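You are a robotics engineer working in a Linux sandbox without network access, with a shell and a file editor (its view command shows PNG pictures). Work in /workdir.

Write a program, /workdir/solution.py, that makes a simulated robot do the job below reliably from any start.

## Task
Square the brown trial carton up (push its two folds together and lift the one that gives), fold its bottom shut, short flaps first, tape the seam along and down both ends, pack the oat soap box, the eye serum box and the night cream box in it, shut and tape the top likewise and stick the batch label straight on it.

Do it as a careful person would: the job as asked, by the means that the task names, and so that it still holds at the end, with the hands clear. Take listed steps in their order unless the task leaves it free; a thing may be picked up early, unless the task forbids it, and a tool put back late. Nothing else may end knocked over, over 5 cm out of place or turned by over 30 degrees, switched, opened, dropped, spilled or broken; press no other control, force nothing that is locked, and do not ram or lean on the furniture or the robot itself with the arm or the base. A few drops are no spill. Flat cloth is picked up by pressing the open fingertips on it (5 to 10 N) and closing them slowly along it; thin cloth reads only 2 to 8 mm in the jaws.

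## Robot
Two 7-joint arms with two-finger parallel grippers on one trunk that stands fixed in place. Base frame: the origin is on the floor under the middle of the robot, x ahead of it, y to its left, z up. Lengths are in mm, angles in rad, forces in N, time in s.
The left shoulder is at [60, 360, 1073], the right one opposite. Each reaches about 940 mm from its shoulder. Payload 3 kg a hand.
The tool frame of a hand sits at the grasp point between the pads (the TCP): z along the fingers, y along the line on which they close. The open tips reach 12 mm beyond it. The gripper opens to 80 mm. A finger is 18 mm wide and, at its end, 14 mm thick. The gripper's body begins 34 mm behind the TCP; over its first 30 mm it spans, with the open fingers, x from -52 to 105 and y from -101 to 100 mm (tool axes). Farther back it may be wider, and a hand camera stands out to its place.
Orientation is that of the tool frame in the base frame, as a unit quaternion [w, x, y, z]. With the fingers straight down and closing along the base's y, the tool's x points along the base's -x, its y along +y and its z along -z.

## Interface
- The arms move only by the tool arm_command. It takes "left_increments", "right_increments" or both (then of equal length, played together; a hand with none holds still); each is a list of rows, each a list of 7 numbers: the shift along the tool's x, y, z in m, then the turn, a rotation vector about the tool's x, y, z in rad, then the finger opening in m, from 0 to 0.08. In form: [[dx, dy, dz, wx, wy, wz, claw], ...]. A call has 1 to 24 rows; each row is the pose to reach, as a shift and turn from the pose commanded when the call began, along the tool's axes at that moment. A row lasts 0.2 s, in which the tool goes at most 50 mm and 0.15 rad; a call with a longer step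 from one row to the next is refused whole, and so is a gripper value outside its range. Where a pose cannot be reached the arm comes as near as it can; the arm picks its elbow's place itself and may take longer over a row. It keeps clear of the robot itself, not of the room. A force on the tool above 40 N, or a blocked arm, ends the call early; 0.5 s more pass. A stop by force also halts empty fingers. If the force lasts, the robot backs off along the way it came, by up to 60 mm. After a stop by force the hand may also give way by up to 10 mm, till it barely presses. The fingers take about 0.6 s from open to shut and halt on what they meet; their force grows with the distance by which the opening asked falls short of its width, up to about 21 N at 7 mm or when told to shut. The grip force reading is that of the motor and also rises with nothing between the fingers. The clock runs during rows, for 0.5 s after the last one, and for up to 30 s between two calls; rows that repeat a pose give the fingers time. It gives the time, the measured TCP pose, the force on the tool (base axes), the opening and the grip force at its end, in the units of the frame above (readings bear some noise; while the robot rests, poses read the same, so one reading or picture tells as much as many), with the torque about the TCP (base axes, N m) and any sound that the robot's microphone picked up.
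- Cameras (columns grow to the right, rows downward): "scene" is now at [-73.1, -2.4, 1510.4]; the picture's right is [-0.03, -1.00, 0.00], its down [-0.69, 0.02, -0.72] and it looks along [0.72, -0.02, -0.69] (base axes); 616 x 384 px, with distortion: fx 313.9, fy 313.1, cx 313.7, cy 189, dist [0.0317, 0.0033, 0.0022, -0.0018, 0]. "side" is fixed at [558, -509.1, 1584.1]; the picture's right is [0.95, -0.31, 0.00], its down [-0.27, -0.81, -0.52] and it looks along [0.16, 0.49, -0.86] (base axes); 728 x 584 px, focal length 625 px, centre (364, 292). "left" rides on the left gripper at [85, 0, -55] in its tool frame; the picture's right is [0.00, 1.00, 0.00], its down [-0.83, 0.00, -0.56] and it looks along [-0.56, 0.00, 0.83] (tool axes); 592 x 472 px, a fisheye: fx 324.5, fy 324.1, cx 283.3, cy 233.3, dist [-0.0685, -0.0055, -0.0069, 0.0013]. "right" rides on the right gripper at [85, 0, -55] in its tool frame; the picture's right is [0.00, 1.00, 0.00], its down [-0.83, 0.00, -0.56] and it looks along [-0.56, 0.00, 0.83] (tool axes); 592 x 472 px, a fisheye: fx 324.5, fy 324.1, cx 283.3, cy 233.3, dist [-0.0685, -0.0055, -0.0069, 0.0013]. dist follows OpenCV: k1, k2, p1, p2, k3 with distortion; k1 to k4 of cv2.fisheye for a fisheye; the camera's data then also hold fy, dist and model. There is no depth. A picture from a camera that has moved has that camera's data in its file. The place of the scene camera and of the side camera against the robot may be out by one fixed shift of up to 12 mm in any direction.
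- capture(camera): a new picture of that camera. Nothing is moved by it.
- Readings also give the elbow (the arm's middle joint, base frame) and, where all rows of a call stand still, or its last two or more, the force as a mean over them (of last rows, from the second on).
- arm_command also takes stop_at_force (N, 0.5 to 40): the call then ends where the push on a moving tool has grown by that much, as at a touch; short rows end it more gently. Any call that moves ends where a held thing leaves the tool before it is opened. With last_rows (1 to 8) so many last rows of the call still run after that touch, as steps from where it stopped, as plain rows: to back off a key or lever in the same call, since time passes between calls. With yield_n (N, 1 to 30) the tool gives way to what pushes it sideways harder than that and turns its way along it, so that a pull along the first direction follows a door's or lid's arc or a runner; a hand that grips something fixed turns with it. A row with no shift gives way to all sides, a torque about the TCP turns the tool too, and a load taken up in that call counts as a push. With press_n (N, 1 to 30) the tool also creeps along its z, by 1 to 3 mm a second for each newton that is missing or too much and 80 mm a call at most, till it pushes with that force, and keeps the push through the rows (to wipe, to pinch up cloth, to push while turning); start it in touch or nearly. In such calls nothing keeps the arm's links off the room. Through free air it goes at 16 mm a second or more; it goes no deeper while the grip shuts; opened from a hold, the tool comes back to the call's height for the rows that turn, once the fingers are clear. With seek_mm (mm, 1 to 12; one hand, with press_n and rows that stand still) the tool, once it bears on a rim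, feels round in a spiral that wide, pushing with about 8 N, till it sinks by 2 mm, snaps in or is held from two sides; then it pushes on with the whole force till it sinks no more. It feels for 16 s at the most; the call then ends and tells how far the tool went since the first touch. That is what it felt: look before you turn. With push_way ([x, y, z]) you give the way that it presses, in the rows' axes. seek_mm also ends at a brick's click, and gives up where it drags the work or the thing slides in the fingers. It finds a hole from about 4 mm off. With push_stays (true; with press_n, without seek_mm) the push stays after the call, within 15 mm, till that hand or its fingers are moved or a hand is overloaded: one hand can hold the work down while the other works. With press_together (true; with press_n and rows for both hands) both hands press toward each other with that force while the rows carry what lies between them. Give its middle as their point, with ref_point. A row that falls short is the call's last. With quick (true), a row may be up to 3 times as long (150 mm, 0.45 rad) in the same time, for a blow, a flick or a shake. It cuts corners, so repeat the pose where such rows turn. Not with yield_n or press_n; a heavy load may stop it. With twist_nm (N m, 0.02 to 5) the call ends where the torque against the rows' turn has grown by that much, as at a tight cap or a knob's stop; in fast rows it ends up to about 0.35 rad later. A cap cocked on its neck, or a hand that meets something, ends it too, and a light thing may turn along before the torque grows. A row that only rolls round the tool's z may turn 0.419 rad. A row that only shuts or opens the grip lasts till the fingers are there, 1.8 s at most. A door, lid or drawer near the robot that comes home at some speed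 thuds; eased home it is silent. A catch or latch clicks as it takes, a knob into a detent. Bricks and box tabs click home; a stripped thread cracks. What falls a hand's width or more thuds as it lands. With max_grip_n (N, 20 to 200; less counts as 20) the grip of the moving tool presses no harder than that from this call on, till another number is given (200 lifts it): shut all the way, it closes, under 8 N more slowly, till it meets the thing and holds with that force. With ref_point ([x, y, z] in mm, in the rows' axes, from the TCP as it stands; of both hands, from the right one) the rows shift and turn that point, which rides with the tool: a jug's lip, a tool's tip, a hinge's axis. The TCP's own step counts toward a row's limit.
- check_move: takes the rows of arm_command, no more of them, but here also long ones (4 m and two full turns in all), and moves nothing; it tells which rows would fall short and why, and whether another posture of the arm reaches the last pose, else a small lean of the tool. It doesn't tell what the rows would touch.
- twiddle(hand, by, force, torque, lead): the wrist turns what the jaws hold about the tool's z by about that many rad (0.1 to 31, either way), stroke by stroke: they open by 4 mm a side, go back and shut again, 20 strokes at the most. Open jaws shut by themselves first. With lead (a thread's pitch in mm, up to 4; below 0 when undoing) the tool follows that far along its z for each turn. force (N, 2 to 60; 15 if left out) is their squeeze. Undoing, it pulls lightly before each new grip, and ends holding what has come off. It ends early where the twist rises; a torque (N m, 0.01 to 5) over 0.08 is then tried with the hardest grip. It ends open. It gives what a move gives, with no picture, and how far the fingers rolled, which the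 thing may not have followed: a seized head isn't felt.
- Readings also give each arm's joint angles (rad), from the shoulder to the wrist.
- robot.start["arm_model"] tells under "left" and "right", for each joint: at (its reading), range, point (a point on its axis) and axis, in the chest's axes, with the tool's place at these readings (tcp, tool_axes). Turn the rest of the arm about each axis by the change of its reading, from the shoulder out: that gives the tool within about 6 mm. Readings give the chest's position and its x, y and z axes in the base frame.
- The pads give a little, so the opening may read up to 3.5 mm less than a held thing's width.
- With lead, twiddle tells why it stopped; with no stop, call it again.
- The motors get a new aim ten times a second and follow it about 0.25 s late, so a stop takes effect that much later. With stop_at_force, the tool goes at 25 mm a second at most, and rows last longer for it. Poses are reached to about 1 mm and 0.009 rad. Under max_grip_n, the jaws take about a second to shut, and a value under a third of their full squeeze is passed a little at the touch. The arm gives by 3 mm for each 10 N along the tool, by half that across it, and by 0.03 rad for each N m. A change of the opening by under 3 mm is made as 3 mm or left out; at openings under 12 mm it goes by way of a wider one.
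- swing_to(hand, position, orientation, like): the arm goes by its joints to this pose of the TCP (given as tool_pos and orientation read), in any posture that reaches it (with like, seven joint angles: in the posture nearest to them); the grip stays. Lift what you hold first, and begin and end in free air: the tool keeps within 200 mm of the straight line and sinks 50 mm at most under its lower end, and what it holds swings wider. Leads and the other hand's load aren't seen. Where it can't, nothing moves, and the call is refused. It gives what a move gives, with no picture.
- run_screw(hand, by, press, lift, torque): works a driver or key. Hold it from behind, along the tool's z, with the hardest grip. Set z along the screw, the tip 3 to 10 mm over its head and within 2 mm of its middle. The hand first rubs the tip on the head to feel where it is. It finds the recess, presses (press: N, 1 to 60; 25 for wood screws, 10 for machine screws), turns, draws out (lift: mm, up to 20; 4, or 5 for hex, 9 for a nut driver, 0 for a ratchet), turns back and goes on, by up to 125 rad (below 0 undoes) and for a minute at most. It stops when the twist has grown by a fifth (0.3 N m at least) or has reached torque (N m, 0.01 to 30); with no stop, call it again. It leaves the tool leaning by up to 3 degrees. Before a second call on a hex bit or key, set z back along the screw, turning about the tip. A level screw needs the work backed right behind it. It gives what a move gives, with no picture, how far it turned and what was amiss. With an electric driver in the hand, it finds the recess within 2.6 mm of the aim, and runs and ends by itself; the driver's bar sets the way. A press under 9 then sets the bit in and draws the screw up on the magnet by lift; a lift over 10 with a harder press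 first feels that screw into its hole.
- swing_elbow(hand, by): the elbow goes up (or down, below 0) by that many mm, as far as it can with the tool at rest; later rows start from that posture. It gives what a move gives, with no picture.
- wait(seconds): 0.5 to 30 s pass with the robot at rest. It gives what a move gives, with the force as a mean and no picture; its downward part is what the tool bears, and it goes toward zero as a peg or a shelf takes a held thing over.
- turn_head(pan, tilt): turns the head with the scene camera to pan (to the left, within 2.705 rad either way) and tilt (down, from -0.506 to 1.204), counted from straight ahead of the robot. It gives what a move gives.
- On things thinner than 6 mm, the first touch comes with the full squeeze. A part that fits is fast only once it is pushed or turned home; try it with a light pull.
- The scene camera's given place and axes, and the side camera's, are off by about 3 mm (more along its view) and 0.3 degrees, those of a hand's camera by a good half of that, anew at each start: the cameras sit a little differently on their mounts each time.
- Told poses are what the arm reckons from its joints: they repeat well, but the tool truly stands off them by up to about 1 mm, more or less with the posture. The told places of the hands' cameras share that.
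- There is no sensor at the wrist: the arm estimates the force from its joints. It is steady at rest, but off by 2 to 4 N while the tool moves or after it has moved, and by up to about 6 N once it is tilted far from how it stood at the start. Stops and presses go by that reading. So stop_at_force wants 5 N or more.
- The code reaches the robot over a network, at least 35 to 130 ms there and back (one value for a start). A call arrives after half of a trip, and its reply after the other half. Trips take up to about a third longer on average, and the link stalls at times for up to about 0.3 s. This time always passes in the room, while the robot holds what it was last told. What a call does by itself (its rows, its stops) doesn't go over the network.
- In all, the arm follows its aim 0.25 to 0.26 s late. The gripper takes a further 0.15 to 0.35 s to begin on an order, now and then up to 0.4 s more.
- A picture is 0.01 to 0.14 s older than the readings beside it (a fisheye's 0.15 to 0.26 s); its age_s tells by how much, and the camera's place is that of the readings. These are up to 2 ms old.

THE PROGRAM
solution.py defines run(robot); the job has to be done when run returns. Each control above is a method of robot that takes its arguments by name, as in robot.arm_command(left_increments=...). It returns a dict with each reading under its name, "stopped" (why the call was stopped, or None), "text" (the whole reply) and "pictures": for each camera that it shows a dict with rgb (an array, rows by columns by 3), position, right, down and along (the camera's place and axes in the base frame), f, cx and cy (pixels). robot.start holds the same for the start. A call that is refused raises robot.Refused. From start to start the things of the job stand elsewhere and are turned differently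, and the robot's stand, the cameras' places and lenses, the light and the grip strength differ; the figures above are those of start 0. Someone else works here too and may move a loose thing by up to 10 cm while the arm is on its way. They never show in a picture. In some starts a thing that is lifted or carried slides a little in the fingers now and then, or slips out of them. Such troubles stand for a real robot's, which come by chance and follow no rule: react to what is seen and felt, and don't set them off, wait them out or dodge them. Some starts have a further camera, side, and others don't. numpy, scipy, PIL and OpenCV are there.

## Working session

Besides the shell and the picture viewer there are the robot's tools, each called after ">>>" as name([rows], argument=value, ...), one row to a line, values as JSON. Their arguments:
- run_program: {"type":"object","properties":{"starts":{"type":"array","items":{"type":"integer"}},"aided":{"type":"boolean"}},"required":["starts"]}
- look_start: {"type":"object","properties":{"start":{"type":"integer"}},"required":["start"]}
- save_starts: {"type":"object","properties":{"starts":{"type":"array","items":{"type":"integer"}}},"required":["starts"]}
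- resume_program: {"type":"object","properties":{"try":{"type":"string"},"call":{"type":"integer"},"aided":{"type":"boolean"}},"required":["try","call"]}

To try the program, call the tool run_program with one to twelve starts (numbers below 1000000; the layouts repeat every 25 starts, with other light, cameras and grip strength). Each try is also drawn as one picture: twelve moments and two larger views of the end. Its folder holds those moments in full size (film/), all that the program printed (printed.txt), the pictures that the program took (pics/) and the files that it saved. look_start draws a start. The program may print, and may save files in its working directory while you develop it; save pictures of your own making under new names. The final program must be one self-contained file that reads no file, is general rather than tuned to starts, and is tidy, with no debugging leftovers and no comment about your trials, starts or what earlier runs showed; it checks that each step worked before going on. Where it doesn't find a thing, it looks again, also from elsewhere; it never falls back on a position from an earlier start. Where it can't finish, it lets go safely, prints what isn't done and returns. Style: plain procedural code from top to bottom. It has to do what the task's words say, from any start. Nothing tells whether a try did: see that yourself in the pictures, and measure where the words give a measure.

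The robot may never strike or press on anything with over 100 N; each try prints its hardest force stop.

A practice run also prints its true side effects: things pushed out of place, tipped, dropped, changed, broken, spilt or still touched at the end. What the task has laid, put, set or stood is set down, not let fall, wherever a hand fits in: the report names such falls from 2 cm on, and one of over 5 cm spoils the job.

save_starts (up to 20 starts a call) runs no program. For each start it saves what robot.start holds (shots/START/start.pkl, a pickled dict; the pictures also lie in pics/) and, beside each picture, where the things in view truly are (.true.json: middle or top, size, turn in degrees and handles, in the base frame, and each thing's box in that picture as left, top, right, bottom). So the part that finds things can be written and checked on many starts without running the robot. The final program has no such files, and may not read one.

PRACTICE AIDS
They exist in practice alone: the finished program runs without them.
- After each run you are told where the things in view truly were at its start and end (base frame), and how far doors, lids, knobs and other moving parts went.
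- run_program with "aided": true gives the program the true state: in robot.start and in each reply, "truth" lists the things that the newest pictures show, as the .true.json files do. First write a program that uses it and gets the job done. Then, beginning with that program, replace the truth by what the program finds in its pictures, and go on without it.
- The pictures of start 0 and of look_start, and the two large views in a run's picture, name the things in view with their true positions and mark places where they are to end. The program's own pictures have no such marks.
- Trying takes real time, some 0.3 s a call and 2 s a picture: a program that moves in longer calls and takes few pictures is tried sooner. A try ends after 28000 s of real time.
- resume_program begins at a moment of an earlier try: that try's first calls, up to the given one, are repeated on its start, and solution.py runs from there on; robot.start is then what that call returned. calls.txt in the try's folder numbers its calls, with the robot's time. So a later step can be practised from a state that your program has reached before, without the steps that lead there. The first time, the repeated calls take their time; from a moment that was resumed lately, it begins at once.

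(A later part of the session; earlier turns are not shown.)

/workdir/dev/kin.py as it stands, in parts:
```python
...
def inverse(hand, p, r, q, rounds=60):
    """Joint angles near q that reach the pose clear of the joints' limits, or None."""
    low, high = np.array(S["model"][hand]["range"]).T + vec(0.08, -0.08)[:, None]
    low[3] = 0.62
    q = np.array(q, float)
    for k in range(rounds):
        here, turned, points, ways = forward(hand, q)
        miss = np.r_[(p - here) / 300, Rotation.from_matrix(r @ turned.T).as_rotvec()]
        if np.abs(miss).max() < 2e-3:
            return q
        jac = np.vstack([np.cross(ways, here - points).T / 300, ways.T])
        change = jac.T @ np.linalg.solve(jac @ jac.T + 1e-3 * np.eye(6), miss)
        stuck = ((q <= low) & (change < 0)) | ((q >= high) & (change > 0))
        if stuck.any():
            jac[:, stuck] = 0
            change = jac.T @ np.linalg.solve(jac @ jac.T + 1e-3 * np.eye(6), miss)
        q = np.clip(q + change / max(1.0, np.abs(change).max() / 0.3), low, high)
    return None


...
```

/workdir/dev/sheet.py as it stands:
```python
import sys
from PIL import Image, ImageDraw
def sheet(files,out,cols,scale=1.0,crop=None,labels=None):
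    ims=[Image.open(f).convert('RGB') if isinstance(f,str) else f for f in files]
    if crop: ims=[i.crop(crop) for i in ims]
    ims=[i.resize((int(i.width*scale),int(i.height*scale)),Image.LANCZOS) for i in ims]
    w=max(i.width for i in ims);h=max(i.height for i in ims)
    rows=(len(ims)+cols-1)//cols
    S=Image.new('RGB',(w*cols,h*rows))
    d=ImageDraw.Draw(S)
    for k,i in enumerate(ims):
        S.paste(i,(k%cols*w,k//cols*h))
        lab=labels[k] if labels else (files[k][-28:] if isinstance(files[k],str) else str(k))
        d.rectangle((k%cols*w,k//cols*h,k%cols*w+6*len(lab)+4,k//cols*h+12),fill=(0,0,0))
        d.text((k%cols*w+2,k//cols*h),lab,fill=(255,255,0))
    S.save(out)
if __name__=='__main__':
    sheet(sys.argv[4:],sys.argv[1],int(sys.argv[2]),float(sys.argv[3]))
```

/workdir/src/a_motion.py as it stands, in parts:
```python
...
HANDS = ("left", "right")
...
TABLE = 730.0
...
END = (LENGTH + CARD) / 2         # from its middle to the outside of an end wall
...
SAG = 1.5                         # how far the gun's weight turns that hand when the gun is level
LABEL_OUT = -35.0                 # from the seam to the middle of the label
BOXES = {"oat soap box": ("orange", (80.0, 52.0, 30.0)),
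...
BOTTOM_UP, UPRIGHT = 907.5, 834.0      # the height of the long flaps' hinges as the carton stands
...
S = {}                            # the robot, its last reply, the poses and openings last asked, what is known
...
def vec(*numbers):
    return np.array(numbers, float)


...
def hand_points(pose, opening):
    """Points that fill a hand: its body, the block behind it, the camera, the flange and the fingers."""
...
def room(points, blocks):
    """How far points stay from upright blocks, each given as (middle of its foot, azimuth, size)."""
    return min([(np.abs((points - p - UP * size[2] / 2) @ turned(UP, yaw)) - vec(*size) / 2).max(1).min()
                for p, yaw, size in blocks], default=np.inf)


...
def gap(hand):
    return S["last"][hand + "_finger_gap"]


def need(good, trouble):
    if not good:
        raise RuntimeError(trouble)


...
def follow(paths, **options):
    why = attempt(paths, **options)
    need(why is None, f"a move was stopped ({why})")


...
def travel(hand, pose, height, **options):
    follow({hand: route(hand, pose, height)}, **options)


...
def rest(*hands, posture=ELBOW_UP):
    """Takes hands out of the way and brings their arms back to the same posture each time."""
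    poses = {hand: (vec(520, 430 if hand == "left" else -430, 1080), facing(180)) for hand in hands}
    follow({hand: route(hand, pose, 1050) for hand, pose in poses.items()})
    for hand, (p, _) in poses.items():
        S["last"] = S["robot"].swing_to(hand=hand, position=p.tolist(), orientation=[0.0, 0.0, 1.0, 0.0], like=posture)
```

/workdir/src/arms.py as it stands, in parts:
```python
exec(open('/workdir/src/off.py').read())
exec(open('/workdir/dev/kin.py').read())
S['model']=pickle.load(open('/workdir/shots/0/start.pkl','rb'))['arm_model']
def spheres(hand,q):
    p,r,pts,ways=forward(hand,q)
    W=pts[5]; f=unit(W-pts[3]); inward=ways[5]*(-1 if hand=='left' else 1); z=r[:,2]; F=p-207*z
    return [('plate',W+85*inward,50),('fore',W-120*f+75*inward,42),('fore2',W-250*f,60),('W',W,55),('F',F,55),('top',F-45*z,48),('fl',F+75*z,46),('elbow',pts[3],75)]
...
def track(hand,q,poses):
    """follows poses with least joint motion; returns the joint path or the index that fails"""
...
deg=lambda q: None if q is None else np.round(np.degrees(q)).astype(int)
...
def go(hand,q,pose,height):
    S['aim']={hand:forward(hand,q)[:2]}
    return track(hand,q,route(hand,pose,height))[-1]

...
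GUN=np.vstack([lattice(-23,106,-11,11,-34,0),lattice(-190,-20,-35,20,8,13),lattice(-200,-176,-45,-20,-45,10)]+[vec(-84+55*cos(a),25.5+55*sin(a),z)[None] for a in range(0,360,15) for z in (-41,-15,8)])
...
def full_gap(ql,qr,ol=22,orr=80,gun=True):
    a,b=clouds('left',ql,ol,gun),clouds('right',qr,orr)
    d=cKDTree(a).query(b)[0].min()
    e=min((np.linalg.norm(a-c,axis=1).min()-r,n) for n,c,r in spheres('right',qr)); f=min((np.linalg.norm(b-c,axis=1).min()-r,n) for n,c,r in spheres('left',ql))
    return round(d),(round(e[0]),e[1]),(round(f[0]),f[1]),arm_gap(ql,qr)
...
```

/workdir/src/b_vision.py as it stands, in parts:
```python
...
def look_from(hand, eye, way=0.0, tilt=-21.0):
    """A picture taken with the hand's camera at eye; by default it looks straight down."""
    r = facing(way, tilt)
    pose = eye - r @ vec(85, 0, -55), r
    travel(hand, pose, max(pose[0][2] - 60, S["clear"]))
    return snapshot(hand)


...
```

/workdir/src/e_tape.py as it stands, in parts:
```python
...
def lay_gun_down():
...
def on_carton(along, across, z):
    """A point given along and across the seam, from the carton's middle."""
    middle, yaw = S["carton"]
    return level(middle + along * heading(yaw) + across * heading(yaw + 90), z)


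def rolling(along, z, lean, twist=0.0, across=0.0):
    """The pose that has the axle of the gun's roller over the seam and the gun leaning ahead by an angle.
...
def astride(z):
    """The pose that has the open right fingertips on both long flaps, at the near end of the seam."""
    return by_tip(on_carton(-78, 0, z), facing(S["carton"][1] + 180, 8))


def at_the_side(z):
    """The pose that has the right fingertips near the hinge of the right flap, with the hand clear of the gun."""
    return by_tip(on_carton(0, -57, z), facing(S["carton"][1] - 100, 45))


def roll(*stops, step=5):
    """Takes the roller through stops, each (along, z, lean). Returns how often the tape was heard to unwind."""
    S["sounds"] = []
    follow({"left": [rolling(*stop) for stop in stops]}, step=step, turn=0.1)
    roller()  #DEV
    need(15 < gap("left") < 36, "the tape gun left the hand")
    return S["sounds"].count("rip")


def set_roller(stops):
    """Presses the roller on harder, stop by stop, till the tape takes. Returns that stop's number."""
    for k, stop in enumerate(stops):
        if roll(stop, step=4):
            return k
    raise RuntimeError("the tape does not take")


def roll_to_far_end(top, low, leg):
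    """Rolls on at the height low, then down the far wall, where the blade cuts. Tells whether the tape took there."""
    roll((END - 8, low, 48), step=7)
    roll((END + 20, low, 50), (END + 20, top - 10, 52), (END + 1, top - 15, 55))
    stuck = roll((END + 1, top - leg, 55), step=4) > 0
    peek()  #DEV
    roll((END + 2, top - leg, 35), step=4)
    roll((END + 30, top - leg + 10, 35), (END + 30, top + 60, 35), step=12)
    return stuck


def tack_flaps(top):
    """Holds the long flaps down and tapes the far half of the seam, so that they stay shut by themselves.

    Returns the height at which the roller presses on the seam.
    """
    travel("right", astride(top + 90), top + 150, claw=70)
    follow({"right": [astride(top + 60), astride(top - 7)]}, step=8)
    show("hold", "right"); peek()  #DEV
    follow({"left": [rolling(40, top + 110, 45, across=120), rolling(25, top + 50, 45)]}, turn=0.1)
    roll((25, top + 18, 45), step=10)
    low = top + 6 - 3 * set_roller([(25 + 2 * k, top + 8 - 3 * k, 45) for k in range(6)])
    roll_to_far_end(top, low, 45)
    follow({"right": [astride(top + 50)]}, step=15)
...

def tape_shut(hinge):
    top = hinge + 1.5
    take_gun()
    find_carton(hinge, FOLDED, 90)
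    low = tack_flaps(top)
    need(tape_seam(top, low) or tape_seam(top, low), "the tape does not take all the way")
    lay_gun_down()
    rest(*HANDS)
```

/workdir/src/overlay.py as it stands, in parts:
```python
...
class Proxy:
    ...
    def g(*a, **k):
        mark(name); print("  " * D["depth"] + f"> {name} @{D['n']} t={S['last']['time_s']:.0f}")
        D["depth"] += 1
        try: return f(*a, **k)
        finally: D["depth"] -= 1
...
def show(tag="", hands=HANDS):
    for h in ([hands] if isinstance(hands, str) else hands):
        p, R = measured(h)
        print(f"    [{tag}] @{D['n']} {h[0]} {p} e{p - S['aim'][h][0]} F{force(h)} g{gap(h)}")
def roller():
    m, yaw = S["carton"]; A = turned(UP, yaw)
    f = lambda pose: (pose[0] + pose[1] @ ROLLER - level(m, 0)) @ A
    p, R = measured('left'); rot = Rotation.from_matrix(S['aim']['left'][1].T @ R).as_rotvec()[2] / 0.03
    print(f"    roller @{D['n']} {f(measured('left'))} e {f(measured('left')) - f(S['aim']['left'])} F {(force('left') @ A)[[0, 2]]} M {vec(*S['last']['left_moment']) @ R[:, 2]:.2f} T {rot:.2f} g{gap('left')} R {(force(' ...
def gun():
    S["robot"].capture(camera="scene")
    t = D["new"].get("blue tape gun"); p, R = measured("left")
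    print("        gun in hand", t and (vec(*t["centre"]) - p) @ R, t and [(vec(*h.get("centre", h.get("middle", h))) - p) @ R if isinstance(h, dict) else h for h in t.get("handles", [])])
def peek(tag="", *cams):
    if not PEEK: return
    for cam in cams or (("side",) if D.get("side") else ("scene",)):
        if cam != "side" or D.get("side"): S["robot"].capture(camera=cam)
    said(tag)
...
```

View /tmp/a.png

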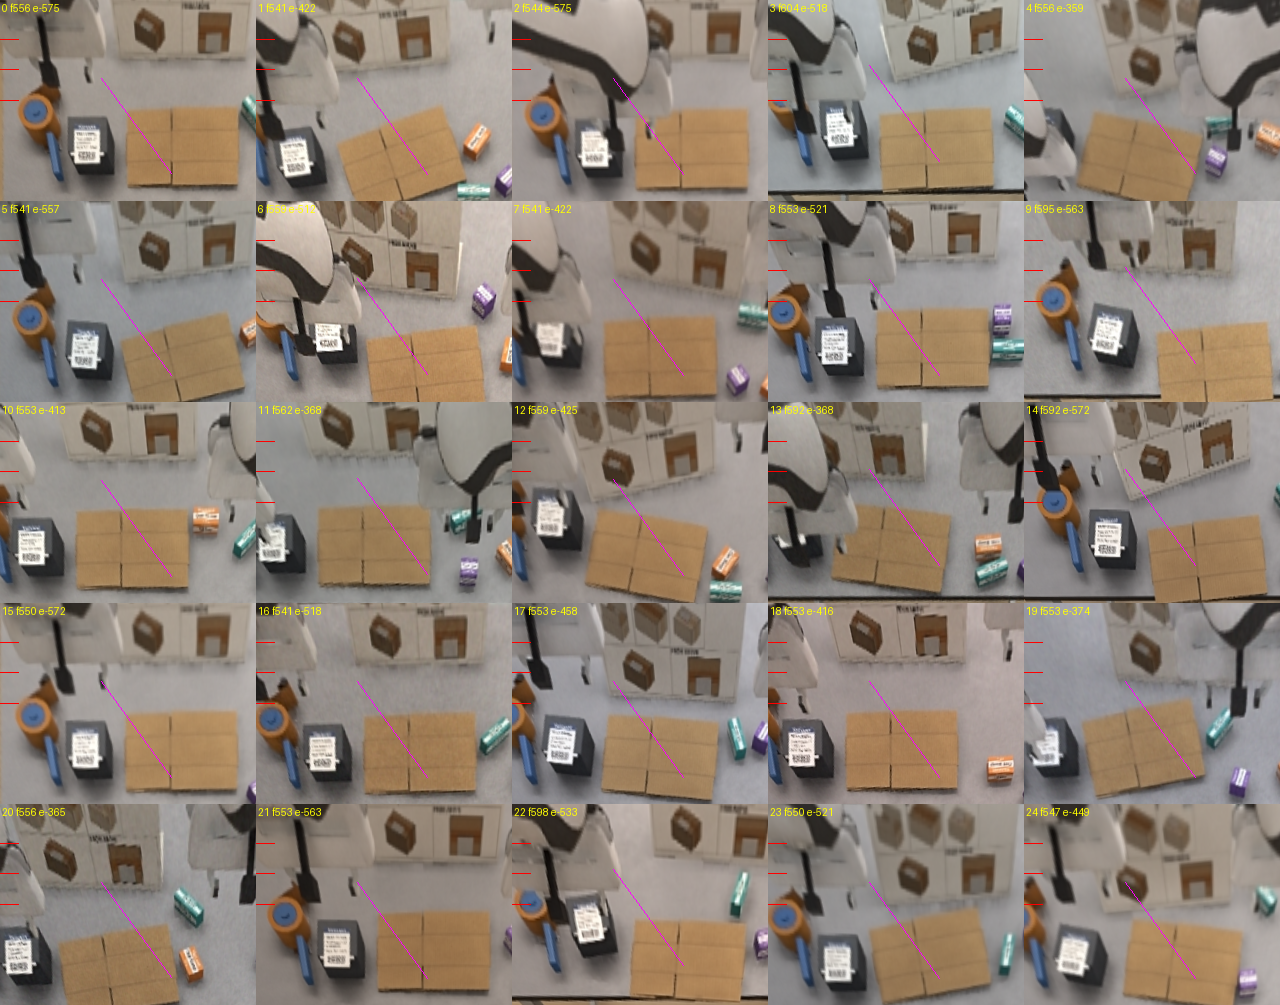

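```bash
cd /workdir; cat > /tmp/t.py <<'E'
exec(open('/workdir/src/arms.py').read())
import types
src=open('/workdir/dev/kin.py').read().replace('vec(0.08, -0.08)','vec(0.01, -0.01)'); exec(src)
q0=np.radians([-19,15,-2,110,78,107,80]); qr0=np.radians([20,-1,14,104,-10,64,-105])
for yaw,wy in ((36,55),(40,55),(44,55),(48,55),(44,75)):
  for front in (550,600):
    for hinge in (BOTTOM_UP,UPRIGHT):
        top=hinge+1.5
        S['carton']=vec(655 if front==550 else 697,wy,TABLE),yaw
        path=[rolling(40,top+110,45,across=120),rolling(25,top+8,45),rolling(END+13,top-8,60,12),rolling(END+13,top-55,60,12),rolling(END+30,top+60,35),rolling(0,top+60,20),rolling(-END-24,top+40,15),rolling(-END-22,top-55,15),rolling(-END-13,top-55,15,-14),rolling(-END-15,top+15,15),rolling(0,top+8,38),rolling(END+13,top-8,60,12),rolling(END+13,top-55,60,12)]
        Q=track('left',q0,path)
        if Q[-1] is None: print(yaw,wy,front,hinge,'fails at',len(Q)-1); continue
        p,r=rolling(END+13,top-55,60); pts=np.vstack([p+GUN@r.T,hand_points(rolling(END+13,top-55,60,12),22)])
        card=((925 if front==600 else 905)+0.27*(pts[:,2]-TABLE)-pts[:,0]).min()
        feeder=[(vec(front+151,315,TABLE),0,(144,118,78))]
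        fe=min(room(pts,feeder),min(room(c[None],feeder)-rad for n,c,rad in spheres('left',Q[-1])))
        qr=go('right',qr0,at_the_side(top),top+70)
        gaps=None if qr is None else min(min(g[0],g[1][0],g[2][0],g[3][0]) for g in [full_gap(q,qr,22,0) for q in Q[4:]])
        print(yaw,wy,front,hinge,'j5',deg(Q[6])[4],deg(Q[7])[4],'j7',deg(Q[2])[6],deg(Q[3])[6],deg(Q[-2])[6],deg(Q[-1])[6],'j4',deg(Q[-1])[3],'card',round(card),'feeder',round(fe),'gap',gaps)
E
time python3 /tmp/t.py
```

```text
36 55 550 907.5 fails at 2
36 55 550 834.0 j5 152 153 j7 117 114 117 114 j4 71 card -4 feeder 41 gap 21
36 55 600 907.5 fails at 2
36 55 600 834.0 fails at 2
40 55 550 907.5 j5 156 159 j7 117 114 117 114 j4 81 card 31 feeder 67 gap 22
40 55 550 834.0 j5 159 159 j7 112 109 112 110 j4 77 card 11 feeder 35 gap 22
40 55 600 907.5 fails at 2
40 55 600 834.0 j5 155 155 j7 118 116 118 116 j4 61 card -11 feeder 30 gap 22
44 55 550 907.5 fails at 7
44 55 550 834.0 fails at 6
44 55 600 907.5 j5 159 162 j7 118 115 118 115 j4 73 card 26 feeder 67 gap None
44 55 600 834.0 j5 162 162 j7 114 111 114 111 j4 69 card 6 feeder 15 gap None
48 55 550 907.5 fails at 6
48 55 550 834.0 fails at 6
48 55 600 907.5 fails at 6
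48 55 600 834.0 fails at 6
44 75 550 907.5 j5 161 163 j7 114 110 114 111 j4 87 card 48 feeder 61 gap 22
44 75 550 834.0 j5 163 163 j7 109 106 109 106 j4 83 card 28 feeder 20 gap 22
44 75 600 907.5 j5 157 159 j7 118 115 118 115 j4 73 card 26 feeder 61 gap None
44 75 600 834.0 j5 159 160 j7 115 112 115 112 j4 69 card 6 feeder 15 gap None
real	0m1.928s
user	0m1.892s
sys	0m0.113s
```

```bash
cd /workdir/src; cat > /tmp/code.py <<'E'
top=BOTTOM_UP+1.5
travel("right", at_the_side(top + 50), top + 70, claw=0)
follow({"right": [at_the_side(top - 5)]}, step=8)
for lean,twist in ((55,6),(50,12),(55,9),(55,12)):
    print("TRY",lean,twist)
    roll((60,top+50,42),step=30)
    roll((60,top+18,42),step=10)
    roll((62,top+3,42),step=4)
    roll((END-8,top+3,42),step=7)
    roll((END+20,top+3,50),(END+20,top-8,lean))
    roll((END+13,top-8,lean,twist))
    roll((END+13,top-32,lean,twist),step=4)
    roll((END+13,top-56,lean,twist),step=4)
    roll((END+11,top-56,50),(END+2,top-56,35),step=4)
    roll((END+30,top-45,35),(END+30,top+60,35),step=12)
    gun()
E
./mk.py dev "$(cat /tmp/code.py)" 058_start0 tape_seam
```

```text
resume 058_start0 call 241
```

>>> resume_program(try="058_start0", call=241, aided=true)

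```text
start 0: the program ran to its end; ended at 594 s after 46 calls; force stops 0; side effects: tc carton back bottom is still touched; tc gun is still touched; picture: runs/064_start0/film.png
truly, at the start (base frame, mm): brown trial carton middle [735.0, 105.0, 732.0], turned -90.0 degrees; oat soap box middle [609.0, -346.0, 745.0], turned 164.0 degrees; brown trial carton inside top [690.0, 105.0, 808.0], turned -90.0 degrees; eye serum box middle [826.0, -206.0, 747.0], turned -142.0 degrees; night cream box middle [751.0, -374.0, 750.0], turned -60.0 degrees; batch label middle [675.0, 315.0, 805.0], turned -90.0 degrees; label feeder middle [701.0, 315.0, 767.0], turned -90.0 degrees; brown trial carton left bottom flap middle [650.0, 140.0, 738.0], turned to 0.0 degrees (shut 90.0, open 0.0); brown trial carton left wall middle [735.0, 140.0, 738.0], turned to 2.0 degrees (shut 90.0, open 0.0); brown trial carton front bottom flap middle [646.0, 105.0, 732.0], turned to 0.0 degrees (shut 90.0, open 0.0); blue tape gun middle [764.0, 469.0, 759.0], turned 10.0 degrees; brown trial carton left top flap middle [820.0, 140.0, 738.0], turned to 0.0 degrees (shut 90.0, open 0.0); brown trial carton right bottom flap middle [650.0, -80.0, 734.0], turned to -0.0 degrees (shut 90.0, open 0.0); brown trial carton back bottom flap middle [646.0, -45.0, 741.0], turned to 0.0 degrees (shut 90.0, open 0.0); brown trial carton front top flap middle [824.0, 105.0, 732.0], turned to 0.0 degrees (shut 90.0, open 0.0); brown trial carton right wall middle [735.0, -80.0, 734.0], turned to 2.0 degrees (shut 90.0, open 0.0)
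truly, at the end (base frame, mm): brown trial carton middle [611.0, 118.0, 856.0], turned -142.0 degrees; oat soap box middle [625.0, -514.0, 745.0], turned 180.0 degrees; brown trial carton inside top [658.0, 57.0, 901.0], turned -142.0 degrees; eye serum box middle [815.0, -514.0, 747.0], turned -180.0 degrees; night cream box middle [715.0, -514.0, 750.0], turned -90.0 degrees; batch label middle [675.0, 315.0, 805.0], turned -90.0 degrees; brown trial carton back bottom flap middle [680.0, 25.0, 907.0], turned to 90.3 degrees (shut 90.0, open 0.0); brown trial carton back wall middle [703.0, -5.0, 856.0], turned to 91.1 degrees (shut 90.0, open 0.0); blue tape gun middle [803.0, 172.0, 1100.0], turned -139.0 degrees; brown trial carton left bottom flap middle [715.0, 102.0, 903.0], turned to 90.0 degrees (shut 90.0, open 0.0); brown trial carton right bottom flap middle [599.0, 11.0, 903.0], turned to 90.0 degrees (shut 90.0, open 0.0); brown trial carton front bottom flap middle [634.0, 88.0, 907.0], turned to 90.2 degrees (shut 90.0, open 0.0); brown trial carton left wall middle [746.0, 125.0, 856.0], turned to 88.9 degrees (shut 90.0, open 0.0); brown trial carton right wall middle [569.0, -12.0, 856.0], turned to 88.9 degrees (shut 90.0, open 0.0); brown trial carton back top flap middle [703.0, -4.0, 768.0], turned to 1.3 degrees (shut 90.0, open 0.0); brown trial carton right top flap middle [569.0, -12.0, 772.0], turned to -0.0 degrees (shut 90.0, open 0.0)
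truly, parts that move: brown trial carton left bottom flap turns from 90 (shut) to 0 (open) degrees: 0 at the start, 0 to 90 on the way, 90 at the end; brown trial carton left wall turns from 90 (shut) to 0 (open) degrees: 2 at the start, 2 to 88.9 on the way, 88.9 at the end; brown trial carton front bottom flap turns from 90 (shut) to 0 (open) degrees: 0 at the start, 0 to 90.3 on the way, 90.2 at the end; brown trial carton left top flap turns from 90 (shut) to 0 (open) degrees: 0 at the start, 0 to 0 on the way, 0 at the end; brown trial carton right bottom flap turns from 90 (shut) to 0 (open) degrees: -0 at the start, -0 to 90 on the way, 90 at the end; brown trial carton back bottom flap turns from 90 (shut) to 0 (open) degrees: 0 at the start, 0 to 90.3 on the way, 90.3 at the end; brown trial carton front top flap turns from 90 (shut) to 0 (open) degrees: 0 at the start, 0 to 0 on the way, 0 at the end; brown trial carton right wall turns from 90 (shut) to 0 (open) degrees: 2 at the start, 2 to 88.9 on the way, 88.9 at the end
        gun in hand [-61.3   6.8 -15.7] [[846.0, 208.0, 1176.0]]
END @287 t=593.6 real=162
```

```bash
cd /workdir; ./lg | cut -c1-150 | sed 's/ R \[[^]]*\]//'
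```

```text
TRY 55 6
    roller @244 [ 56.4  -0.9 960.7] e [-0.7 -0.9 -0.1] F [ 2.9 -1.3] M 0.03 T -0.07 g23.2 
    roller @245 [ 56.5  -0.4 930. ] e [-0.6 -0.4  1.2] F [ 3.1 -2. ] M 0.05 T 0.01 g23.2 
    roller @246 [ 55.2  -0.7 920.2] e [-4.  -0.7  6.3] F [3.4 5.5] M -0.82 T -0.74 g22.0 rip
    roller @247 [ 97.5  -0.1 917.5] e [-4.6 -0.1  3.7] F [0.7 4.4] M -0.83 T -0.77 g22.2 rip rip
    roller @248 [130.4  -0.4 904. ] e [ 0.3 -0.4 -0. ] F [ 3.  -2.8] M 0.26 T 0.08 g22.2 
    roller @249 [113.2   0.4 920.5] e [3.3 0.4 1. ] F [8.6 0.4] M 0.43 T 0.35 g23.2 rip
    roller @250 [112.4  -0.2 895.2] e [ 2.5 -0.2 -0.3] F [ 6.8 -1.5] M 0.55 T 0.35 g23.4 
    roller @251 [112.5   0.6 870.7] e [ 2.5  0.6 -0.8] F [ 5.  -2.7] M 0.65 T 0.40 g23.4 
   ** 252 heard: snap
    roller @252 [117.1   1.7 856.5] e [4.8 1.7 2.2] F [ 7.1 -0.3] M 0.31 T 0.49 g23.4 snap
    roller @253 [139.8   0.3 971. ] e [-0.6  0.3  0.7] F [ 1.8 -4.2] M 0.04 T -0.01 g23.4 
        gun in hand [-51.9  11.6 -17.6] [[852.0, 213.0, 1182.0]]
TRY 50 12
    roller @255 [ 56.2  -0.2 961.3] e [-1.  -0.2  0.5] F [ 2.2 -2.7] M 0.04 T 0.02 g23.4 
    roller @256 [ 56.7   0.5 929.9] e [-0.4  0.5  1.1] F [ 2.4 -3.3] M -0.04 T 0.02 g23.2 
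    roller @257 [ 55.8  -0.2 920.4] e [-3.4 -0.2  6.5] F [4.1 5.2] M -0.69 T -0.66 g22.0 rip
    roller @258 [ 97.8   0.2 918.2] e [-4.3  0.2  4.4] F [1.5 3.3] M -0.75 T -0.81 g22.2 rip rip
    roller @259 [130.1   0.3 904. ] e [0.1 0.3 0.5] F [ 2.9 -1.5] M 0.13 T 0.05 g22.2 
    roller @260 [100.3   2.4 933.4] e [ 4.7  2.4 -0.1] F [7.9 0. ] M 0.59 T 0.63 g25.3 rip
    roller @261 [ 99.2   1.8 908. ] e [ 3.6  1.8 -1.5] F [ 5.8 -1.4] M 0.67 T 0.67 g25.3 rip
    roller @262 [ 99.2   1.5 884. ] e [ 3.6  1.5 -1.5] F [ 6.5 -2.3] M 0.73 T 0.67 g25.3 rip
    roller @263 [113.6  -0.6 855.2] e [ 1.2 -0.6  0.9] F [ 5.5 -0.7] M 0.16 T 0.11 g25.1 
   ** 264 heard: snap
    roller @264 [138.8  -0.3 970.6] e [-1.5 -0.3  0.4] F [ 2.7 -2.2] M 0.07 T -0.07 g24.5 snap
        gun in hand [-53.4   9.4 -16.4] [[849.0, 211.0, 1182.0]]
TRY 55 9
    roller @266 [ 57.    0.4 960.7] e [-0.1  0.4 -0.1] F [ 3.1 -2.7] M 0.17 T 0.05 g24.5 
    roller @267 [ 56.8   0.5 930.1] e [-0.4  0.5  1.3] F [1.4 0. ] M -0.02 T 0.00 g23.0 rip
    roller @268 [ 55.4  -0.8 920.6] e [-3.7 -0.8  6.8] F [2.4 7.8] M -0.72 T -0.74 g22.0 rip
    roller @269 [ 97.7   0.5 919.1] e [-4.5  0.5  5.3] F [1.4 5.4] M -0.74 T -0.81 g22.2 rip
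    roller @270 [129.7   0.7 905. ] e [-0.4  0.7  1. ] F [ 2.2 -2.2] M 0.10 T -0.05 g22.2 rip
    roller @271 [106.8   0.9 926.4] e [ 2.8  0.9 -1.3] F [ 6.3 -2.9] M 0.58 T 0.52 g24.9 
    roller @272 [106.4   0.7 902.5] e [ 2.5  0.7 -1.2] F [ 6. -2.] M 0.74 T 0.42 g24.9 rip
    roller @273 [106.6   1.2 879. ] e [ 2.6  1.2 -0.8] F [ 6.3 -2.1] M 0.52 T 0.44 g24.9 
    roller @274 [116.8   1.6 856.4] e [4.4 1.6 2.2] F [ 9.1 -0.2] M 0.40 T 0.41 g24.9 
    roller @275 [139.4  -0.7 971.6] e [-1.  -0.7  1.4] F [ 2.3 -2.3] M 0.03 T 0.01 g24.5 
        gun in hand [-57.6   8.2 -15.4] [[848.0, 210.0, 1180.0]]
TRY 55 12
    roller @277 [ 56.8  -0.7 961.9] e [-0.4 -0.7  1.1] F [ 4.4 -3. ] M 0.08 T 0.05 g24.5 
    roller @278 [ 56.9  -0.  930.8] e [-0.3 -0.   1.9] F [ 3.2 -2.2] M -0.05 T -0.06 g22.4 
    roller @279 [ 54.8  -0.6 921. ] e [-4.3 -0.6  7.1] F [3.1 6. ] M -0.78 T -0.80 g22.2 snap rip
    roller @280 [ 96.   -0.4 919.6] e [-6.2 -0.4  5.8] F [0.  6.2] M -0.89 T -0.89 g22.4 rip
    roller @281 [130.6  -0.6 904.9] e [ 0.5 -0.6  0.9] F [ 1.8 -3.9] M 0.13 T 0.10 g22.4 rip
    roller @282 [101.5  -0.3 933.2] e [ 3.1 -0.3 -3. ] F [ 6.9 -1.7] M 0.81 T 0.87 g26.4 rip
    roller @283 [101.6  -0.2 909.4] e [ 3.2 -0.2 -2.9] F [ 3.9 -3.4] M 0.54 T 0.72 g26.2 rip
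    roller @284 [101.8   0.5 885.6] e [ 3.4  0.5 -2.6] F [ 6.  -3.1] M 0.58 T 0.79 g26.2 rip
    roller @285 [117.3   0.7 856.8] e [4.9 0.7 2.5] F [8.2 1.4] M 0.43 T 0.39 g26.0 
   ** 286 heard: snap
    roller @286 [139.7  -0.4 971.4] e [-0.7 -0.4  1.1] F [ 1.6 -2.9] M -0.01 T 0.02 g25.1 snap
        gun in hand [-61.3   6.8 -15.7] [[846.0, 208.0, 1176.0]]
END @287 t=593.6 real=162
```

```bash
cd /workdir/src; python3 - <<'E'
s=open('e_tape.py').read()
i=s.index('def roll(*stops'); j=s.index('def tape_shut')
s=s[:i]+'''def roll(*stops, step=5):
    """Takes the roller through stops, each as for rolling(). Returns how often the tape was heard to unwind."""
    S["sounds"] = []
    follow({"left": [rolling(*stop) for stop in stops]}, step=step, turn=0.1)
    roller()  #DEV
    need(15 < gap("left") < 36, "the tape gun left the hand")
    return S["sounds"].count("rip")


def pry(along, z, lean, way):
    """Twists the hand till the gun forces the jaws apart, so that they press its roller on a wall."""
    for twist in range(8, 19, 2):
        roll((along, z, lean, way * twist))
        if gap("left") > 25.4:
            break
    return way * twist


def roll_to_far_end(top, low):
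    """Rolls on at the height low, then down the far wall, where the blade cuts. Tells whether the tape took."""
    stuck = roll((END - 6, low, 42), step=7) > 1
    roll((END + 20, low, 48), (END + 20, top - 8, 54))
    twist = pry(END + 13, top - 8, 54, 1)
    stuck &= roll((END + 13, top - LEG, 54, twist), step=4) > 0
    peek()  #DEV
    for lean in (42, 38, 34, 30):
        roll((END + 13, top - LEG, lean, twist))
        if "snap" in S["sounds"]:
            break
    roll((END + 25, top - LEG, lean), (END + 30, top - LEG + 10, 35), (END + 30, top + 60, 35), step=12)
    gun()  #DEV
    return stuck


def tack_flaps(top):
    """Holds the long flaps down and tapes the far half of the seam, so that they stay shut by themselves.

    Returns the height at which the roller presses on the seam.
    """
    travel("right", astride(top + 90), top + 150, claw=70)
    follow({"right": [astride(top + 60), astride(top - 10)]}, step=8)
    show("hold", "right"); peek()  #DEV
    follow({"left": [rolling(40, top + 110, 45, across=120), rolling(25, top + 50, 45)]}, turn=0.1)
    roll((25, top + 18, 45), step=10)
    low = next((top + 6 - 3 * k for k in range(6) if roll((25 + 2 * k, top + 8 - 3 * k, 45), step=4)), None)
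    need(low is not None, "the tape does not take")
    roll_to_far_end(top, low)
    follow({"right": [astride(top + 50)]}, step=15)
    peek("tacked")  #DEV
    return low


def tape_seam(top, low):
    """Runs one strip up the near wall, along the seam and down the far wall. Tells whether it took all the way."""
    travel("right", at_the_side(top + 50), top + 70, claw=0)
    follow({"right": [at_the_side(top - 5)]}, step=8)
    show("side", "right"); peek()  #DEV
    roll((0, top + 60, 10), (-END - 28, top + 50, 10), step=40)
    roll((-END - 24, top - LEG, 15), step=15)
    twist = pry(-END - 13, top - LEG, 15, -1)
    stuck = roll((-END - 13, top - 3, 15, twist), step=4) > 0
    roll((-END - 12, top - 3, 15), (-END - 12, top + 15, 18), (-END + 8, top + 15, 30))
    stuck &= roll((-END + 10, low, 34), (0, low, 38)) > 2
    peek()  #DEV
    stuck &= roll_to_far_end(top, low)
    follow({"right": [at_the_side(top + 50)]}, step=15)
    return stuck


'''+s[j:]
open('e_tape.py','w').write(s)
s=open('a_motion.py').read()
s=s.replace("LABEL_OUT =","LEG = 58.0                        # how far the tape runs down each end wall\nLABEL_OUT =")
open('a_motion.py','w').write(s)
E
cat > /tmp/code.py <<'E'
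top=BOTTOM_UP+1.5
print(tape_seam(top,top+3))
lay_gun_down()
rest(*HANDS)
peek()
look_from("right", on_carton(-260,0,1000), 216, 25)
look_from("right", on_carton(0,0,1200))
look_from("left", on_carton(240,0,1080), 36, 5)
E
./mk.py dev "$(cat /tmp/code.py)" 058_start0 tape_seam
```

```text
resume 058_start0 call 241
```

>>> resume_program(try="058_start0", call=241, aided=true)

```text
start 0: the program ran to its end; ended at 591 s after 44 calls; force stops 0; side effects: none; picture: runs/065_start0/film.png
truly, at the start (base frame, mm): brown trial carton middle [735.0, 105.0, 732.0], turned -90.0 degrees; oat soap box middle [609.0, -346.0, 745.0], turned 164.0 degrees; brown trial carton inside top [690.0, 105.0, 808.0], turned -90.0 degrees; eye serum box middle [826.0, -206.0, 747.0], turned -142.0 degrees; night cream box middle [751.0, -374.0, 750.0], turned -60.0 degrees; batch label middle [675.0, 315.0, 805.0], turned -90.0 degrees; label feeder middle [701.0, 315.0, 767.0], turned -90.0 degrees; brown trial carton left bottom flap middle [650.0, 140.0, 738.0], turned to 0.0 degrees (shut 90.0, open 0.0); brown trial carton left wall middle [735.0, 140.0, 738.0], turned to 2.0 degrees (shut 90.0, open 0.0); brown trial carton front bottom flap middle [646.0, 105.0, 732.0], turned to 0.0 degrees (shut 90.0, open 0.0); blue tape gun middle [764.0, 469.0, 759.0], turned 10.0 degrees; brown trial carton left top flap middle [820.0, 140.0, 738.0], turned to 0.0 degrees (shut 90.0, open 0.0); brown trial carton right bottom flap middle [650.0, -80.0, 734.0], turned to -0.0 degrees (shut 90.0, open 0.0); brown trial carton back bottom flap middle [646.0, -45.0, 741.0], turned to 0.0 degrees (shut 90.0, open 0.0); brown trial carton front top flap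 middle [824.0, 105.0, 732.0], turned to 0.0 degrees (shut 90.0, open 0.0); brown trial carton right wall middle [735.0, -80.0, 734.0], turned to 2.0 degrees (shut 90.0, open 0.0)
truly, at the end (base frame, mm): brown trial carton middle [612.0, 119.0, 856.0], turned -142.0 degrees; oat soap box middle [625.0, -514.0, 745.0], turned 180.0 degrees; brown trial carton inside top [659.0, 58.0, 901.0], turned -142.0 degrees; eye serum box middle [815.0, -514.0, 747.0], turned -180.0 degrees; night cream box middle [715.0, -514.0, 750.0], turned -90.0 degrees; batch label middle [675.0, 315.0, 805.0], turned -90.0 degrees; brown trial carton left bottom flap middle [716.0, 103.0, 903.0], turned to 90.0 degrees (shut 90.0, open 0.0); brown trial carton left wall middle [746.0, 125.0, 856.0], turned to 88.7 degrees (shut 90.0, open 0.0); brown trial carton front bottom flap middle [635.0, 89.0, 907.0], turned to 90.2 degrees (shut 90.0, open 0.0); brown trial carton back bottom flap middle [680.0, 26.0, 907.0], turned to 90.3 degrees (shut 90.0, open 0.0); brown trial carton right bottom flap middle [600.0, 12.0, 903.0], turned to 90.0 degrees (shut 90.0, open 0.0); brown trial carton back wall middle [703.0, -5.0, 856.0], turned to 91.3 degrees (shut 90.0, open 0.0); brown trial carton left top flap middle [746.0, 125.0, 772.0], turned to 0.0 degrees (shut 90.0, open 0.0); brown trial carton right wall middle [569.0, -11.0, 856.0], turned to 88.7 degrees (shut 90.0, open 0.0); brown trial carton front top flap middle [612.0, 119.0, 768.0], turned to 0.6 degrees (shut 90.0, open 0.0); brown trial carton back top flap middle [703.0, -4.0, 768.0], turned to 1.2 degrees (shut 90.0, open 0.0)
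truly, parts that move: brown trial carton left bottom flap turns from 90 (shut) to 0 (open) degrees: 0 at the start, 0 to 90 on the way, 90 at the end; brown trial carton left wall turns from 90 (shut) to 0 (open) degrees: 2 at the start, 2 to 88.7 on the way, 88.7 at the end; brown trial carton front bottom flap turns from 90 (shut) to 0 (open) degrees: 0 at the start, 0 to 90.3 on the way, 90.2 at the end; brown trial carton left top flap turns from 90 (shut) to 0 (open) degrees: 0 at the start, 0 to 0 on the way, 0 at the end; brown trial carton right bottom flap turns from 90 (shut) to 0 (open) degrees: -0 at the start, -0 to 90 on the way, 90 at the end; brown trial carton back bottom flap turns from 90 (shut) to 0 (open) degrees: 0 at the start, 0 to 90.3 on the way, 90.3 at the end; brown trial carton front top flap turns from 90 (shut) to 0 (open) degrees: 0 at the start, 0 to 0.8 on the way, 0.6 at the end; brown trial carton right wall turns from 90 (shut) to 0 (open) degrees: 2 at the start, 2 to 88.7 on the way, 88.7 at the end
    T  @276 fb=90 lb=90 lw=89 | C [612.0, 119.0, 856.0] y-142 t90 | inside [659.0, 58.0, 901.0] y-142 tNone
END @285 t=591.3 real=131
```

```bash
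cd /workdir; ./lg | cut -c1-150 | sed 's/ R \[[^]]*\]//'; ls $(ls -d runs/0* | tail -1)/pics/*.png
```

```text
> tape_seam @241 t=500
    [side] @243 r [697.    6.1 922.9] e[-0.3 -0.1 10. ] F[-4.9 -4.1 18. ] g0.0
    T  @244 bb=90 bw=91 fb=90 lw=89 rb=90 rw=89 | mid [656.5  56.5 856. ] az 37.7 | inside [658.0, 58.0, 901.0] y-142 tNone
    roller @245 [-143.1   -0.5  959. ] e [-1.2 -0.5  0. ] F [ 2.4 -3.5] M -0.01 T -0.16 g22.0 
    roller @246 [-137.3    0.2  851.7] e [1.  0.2 0.6] F [ 1.3 -1.2] M -0.01 T 0.18 g22.0 
    roller @247 [-107.1   -0.2  850.9] e [-6.9 -0.2  0.6] F [-3.7 -2.2] M -0.91 T -0.70 g23.8 
    roller @248 [-101.1   -0.7  851.5] e [-7.7 -0.7  0.8] F [-2.8 -0.2] M -0.84 T -0.85 g24.3 
    roller @249 [-94.6  -0.6 852. ] e [-7.9 -0.6  0.7] F [-3.5  0.8] M -0.96 T -0.83 g25.1 
    roller @250 [-88.7  -0.8 852.9] e [-8.7 -0.8  0.8] F [-3.6  0.3] M -0.89 T -0.80 g25.6 
    roller @251 [-87.7   0.6 906. ] e [-7.7  0.6 -1.2] F [-2.5 -4. ] M -0.87 T -0.84 g25.6 rip rip
    roller @252 [-107.3    0.1  925.5] e [0.1 0.1 0.6] F [ 1.5 -2. ] M -0.20 T -0.02 g22.0 
    roller @254 [ -4.6   1.1 915.7] e [-1.8  1.1  2.2] F [0.6 1. ] M -0.42 T -0.34 g23.4 rip rip rip rip
    T  @255 bb=90 bw=91 fb=90 lw=89 rb=90 rw=89 | mid [658.   57.5 856. ] az 37.6 | inside [659.0, 58.0, 901.0] y-142 tNone
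    roller @256 [104.3   0.9 914.6] e [0.2 0.9 0.8] F [2.2 0.2] M -0.34 T -0.09 g23.4 rip rip rip
    roller @257 [130.2   0.8 903.9] e [ 0.1  0.8 -0. ] F [ 2.2 -2.4] M 0.20 T 0.01 g22.6 rip
    roller @258 [109.4   0.7 922.5] e [ 3.9  0.7 -2. ] F [ 5.  -2.7] M 0.56 T 0.64 g24.9 rip
    roller @259 [105.6   1.2 928.4] e [ 4.   1.2 -1.7] F [ 3.1 -3.1] M 0.58 T 0.45 g25.6 
    roller @260 [105.3   1.  878.5] e [ 3.7  1.  -1.6] F [ 7.1 -1.5] M 0.61 T 0.52 g25.6 rip
    T  @261 bb=90 bw=91 fb=90 lw=89 rb=90 rw=89 | mid [658.   57.5 856. ] az 37.6 | inside [659.0, 58.0, 901.0] y-142 tNone
   ** 262 heard: snap
    roller @262 [ 98.4   0.8 873.3] e [ 1.8  0.8 -0.5] F [ 2.4 -2.6] M 0.32 T 0.33 g25.6 snap
    roller @263 [140.1  -0.  970.4] e [-0.2 -0.   0.1] F [ 3.  -2.7] M 0.05 T -0.08 g25.1 
        gun in hand [-60.9   6.5 -17.2] [[847.0, 209.0, 1176.0]]
True
> lay_gun_down @265 t=550
    T  @276 fb=90 lb=90 lw=89 | inside [659.0, 58.0, 901.0] y-142 tNone
END @285 t=591.3 real=131
runs/065_start0/pics/285_side.png
runs/065_start0/pics/288_side.png
runs/065_start0/pics/300_side.png
runs/065_start0/pics/306_side.png
runs/065_start0/pics/309_scene.png
runs/065_start0/pics/321_side.png
runs/065_start0/pics/325_right.png
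runs/065_start0/pics/328_right.png
runs/065_start0/pics/331_left.png
```

```bash
cd /workdir/runs/065_start0/pics; python3 /workdir/dev/sheet.py /tmp/a.png 2 1 321_side.png 325_right.png 328_right.png 331_left.png
```

```text
(no output)
```

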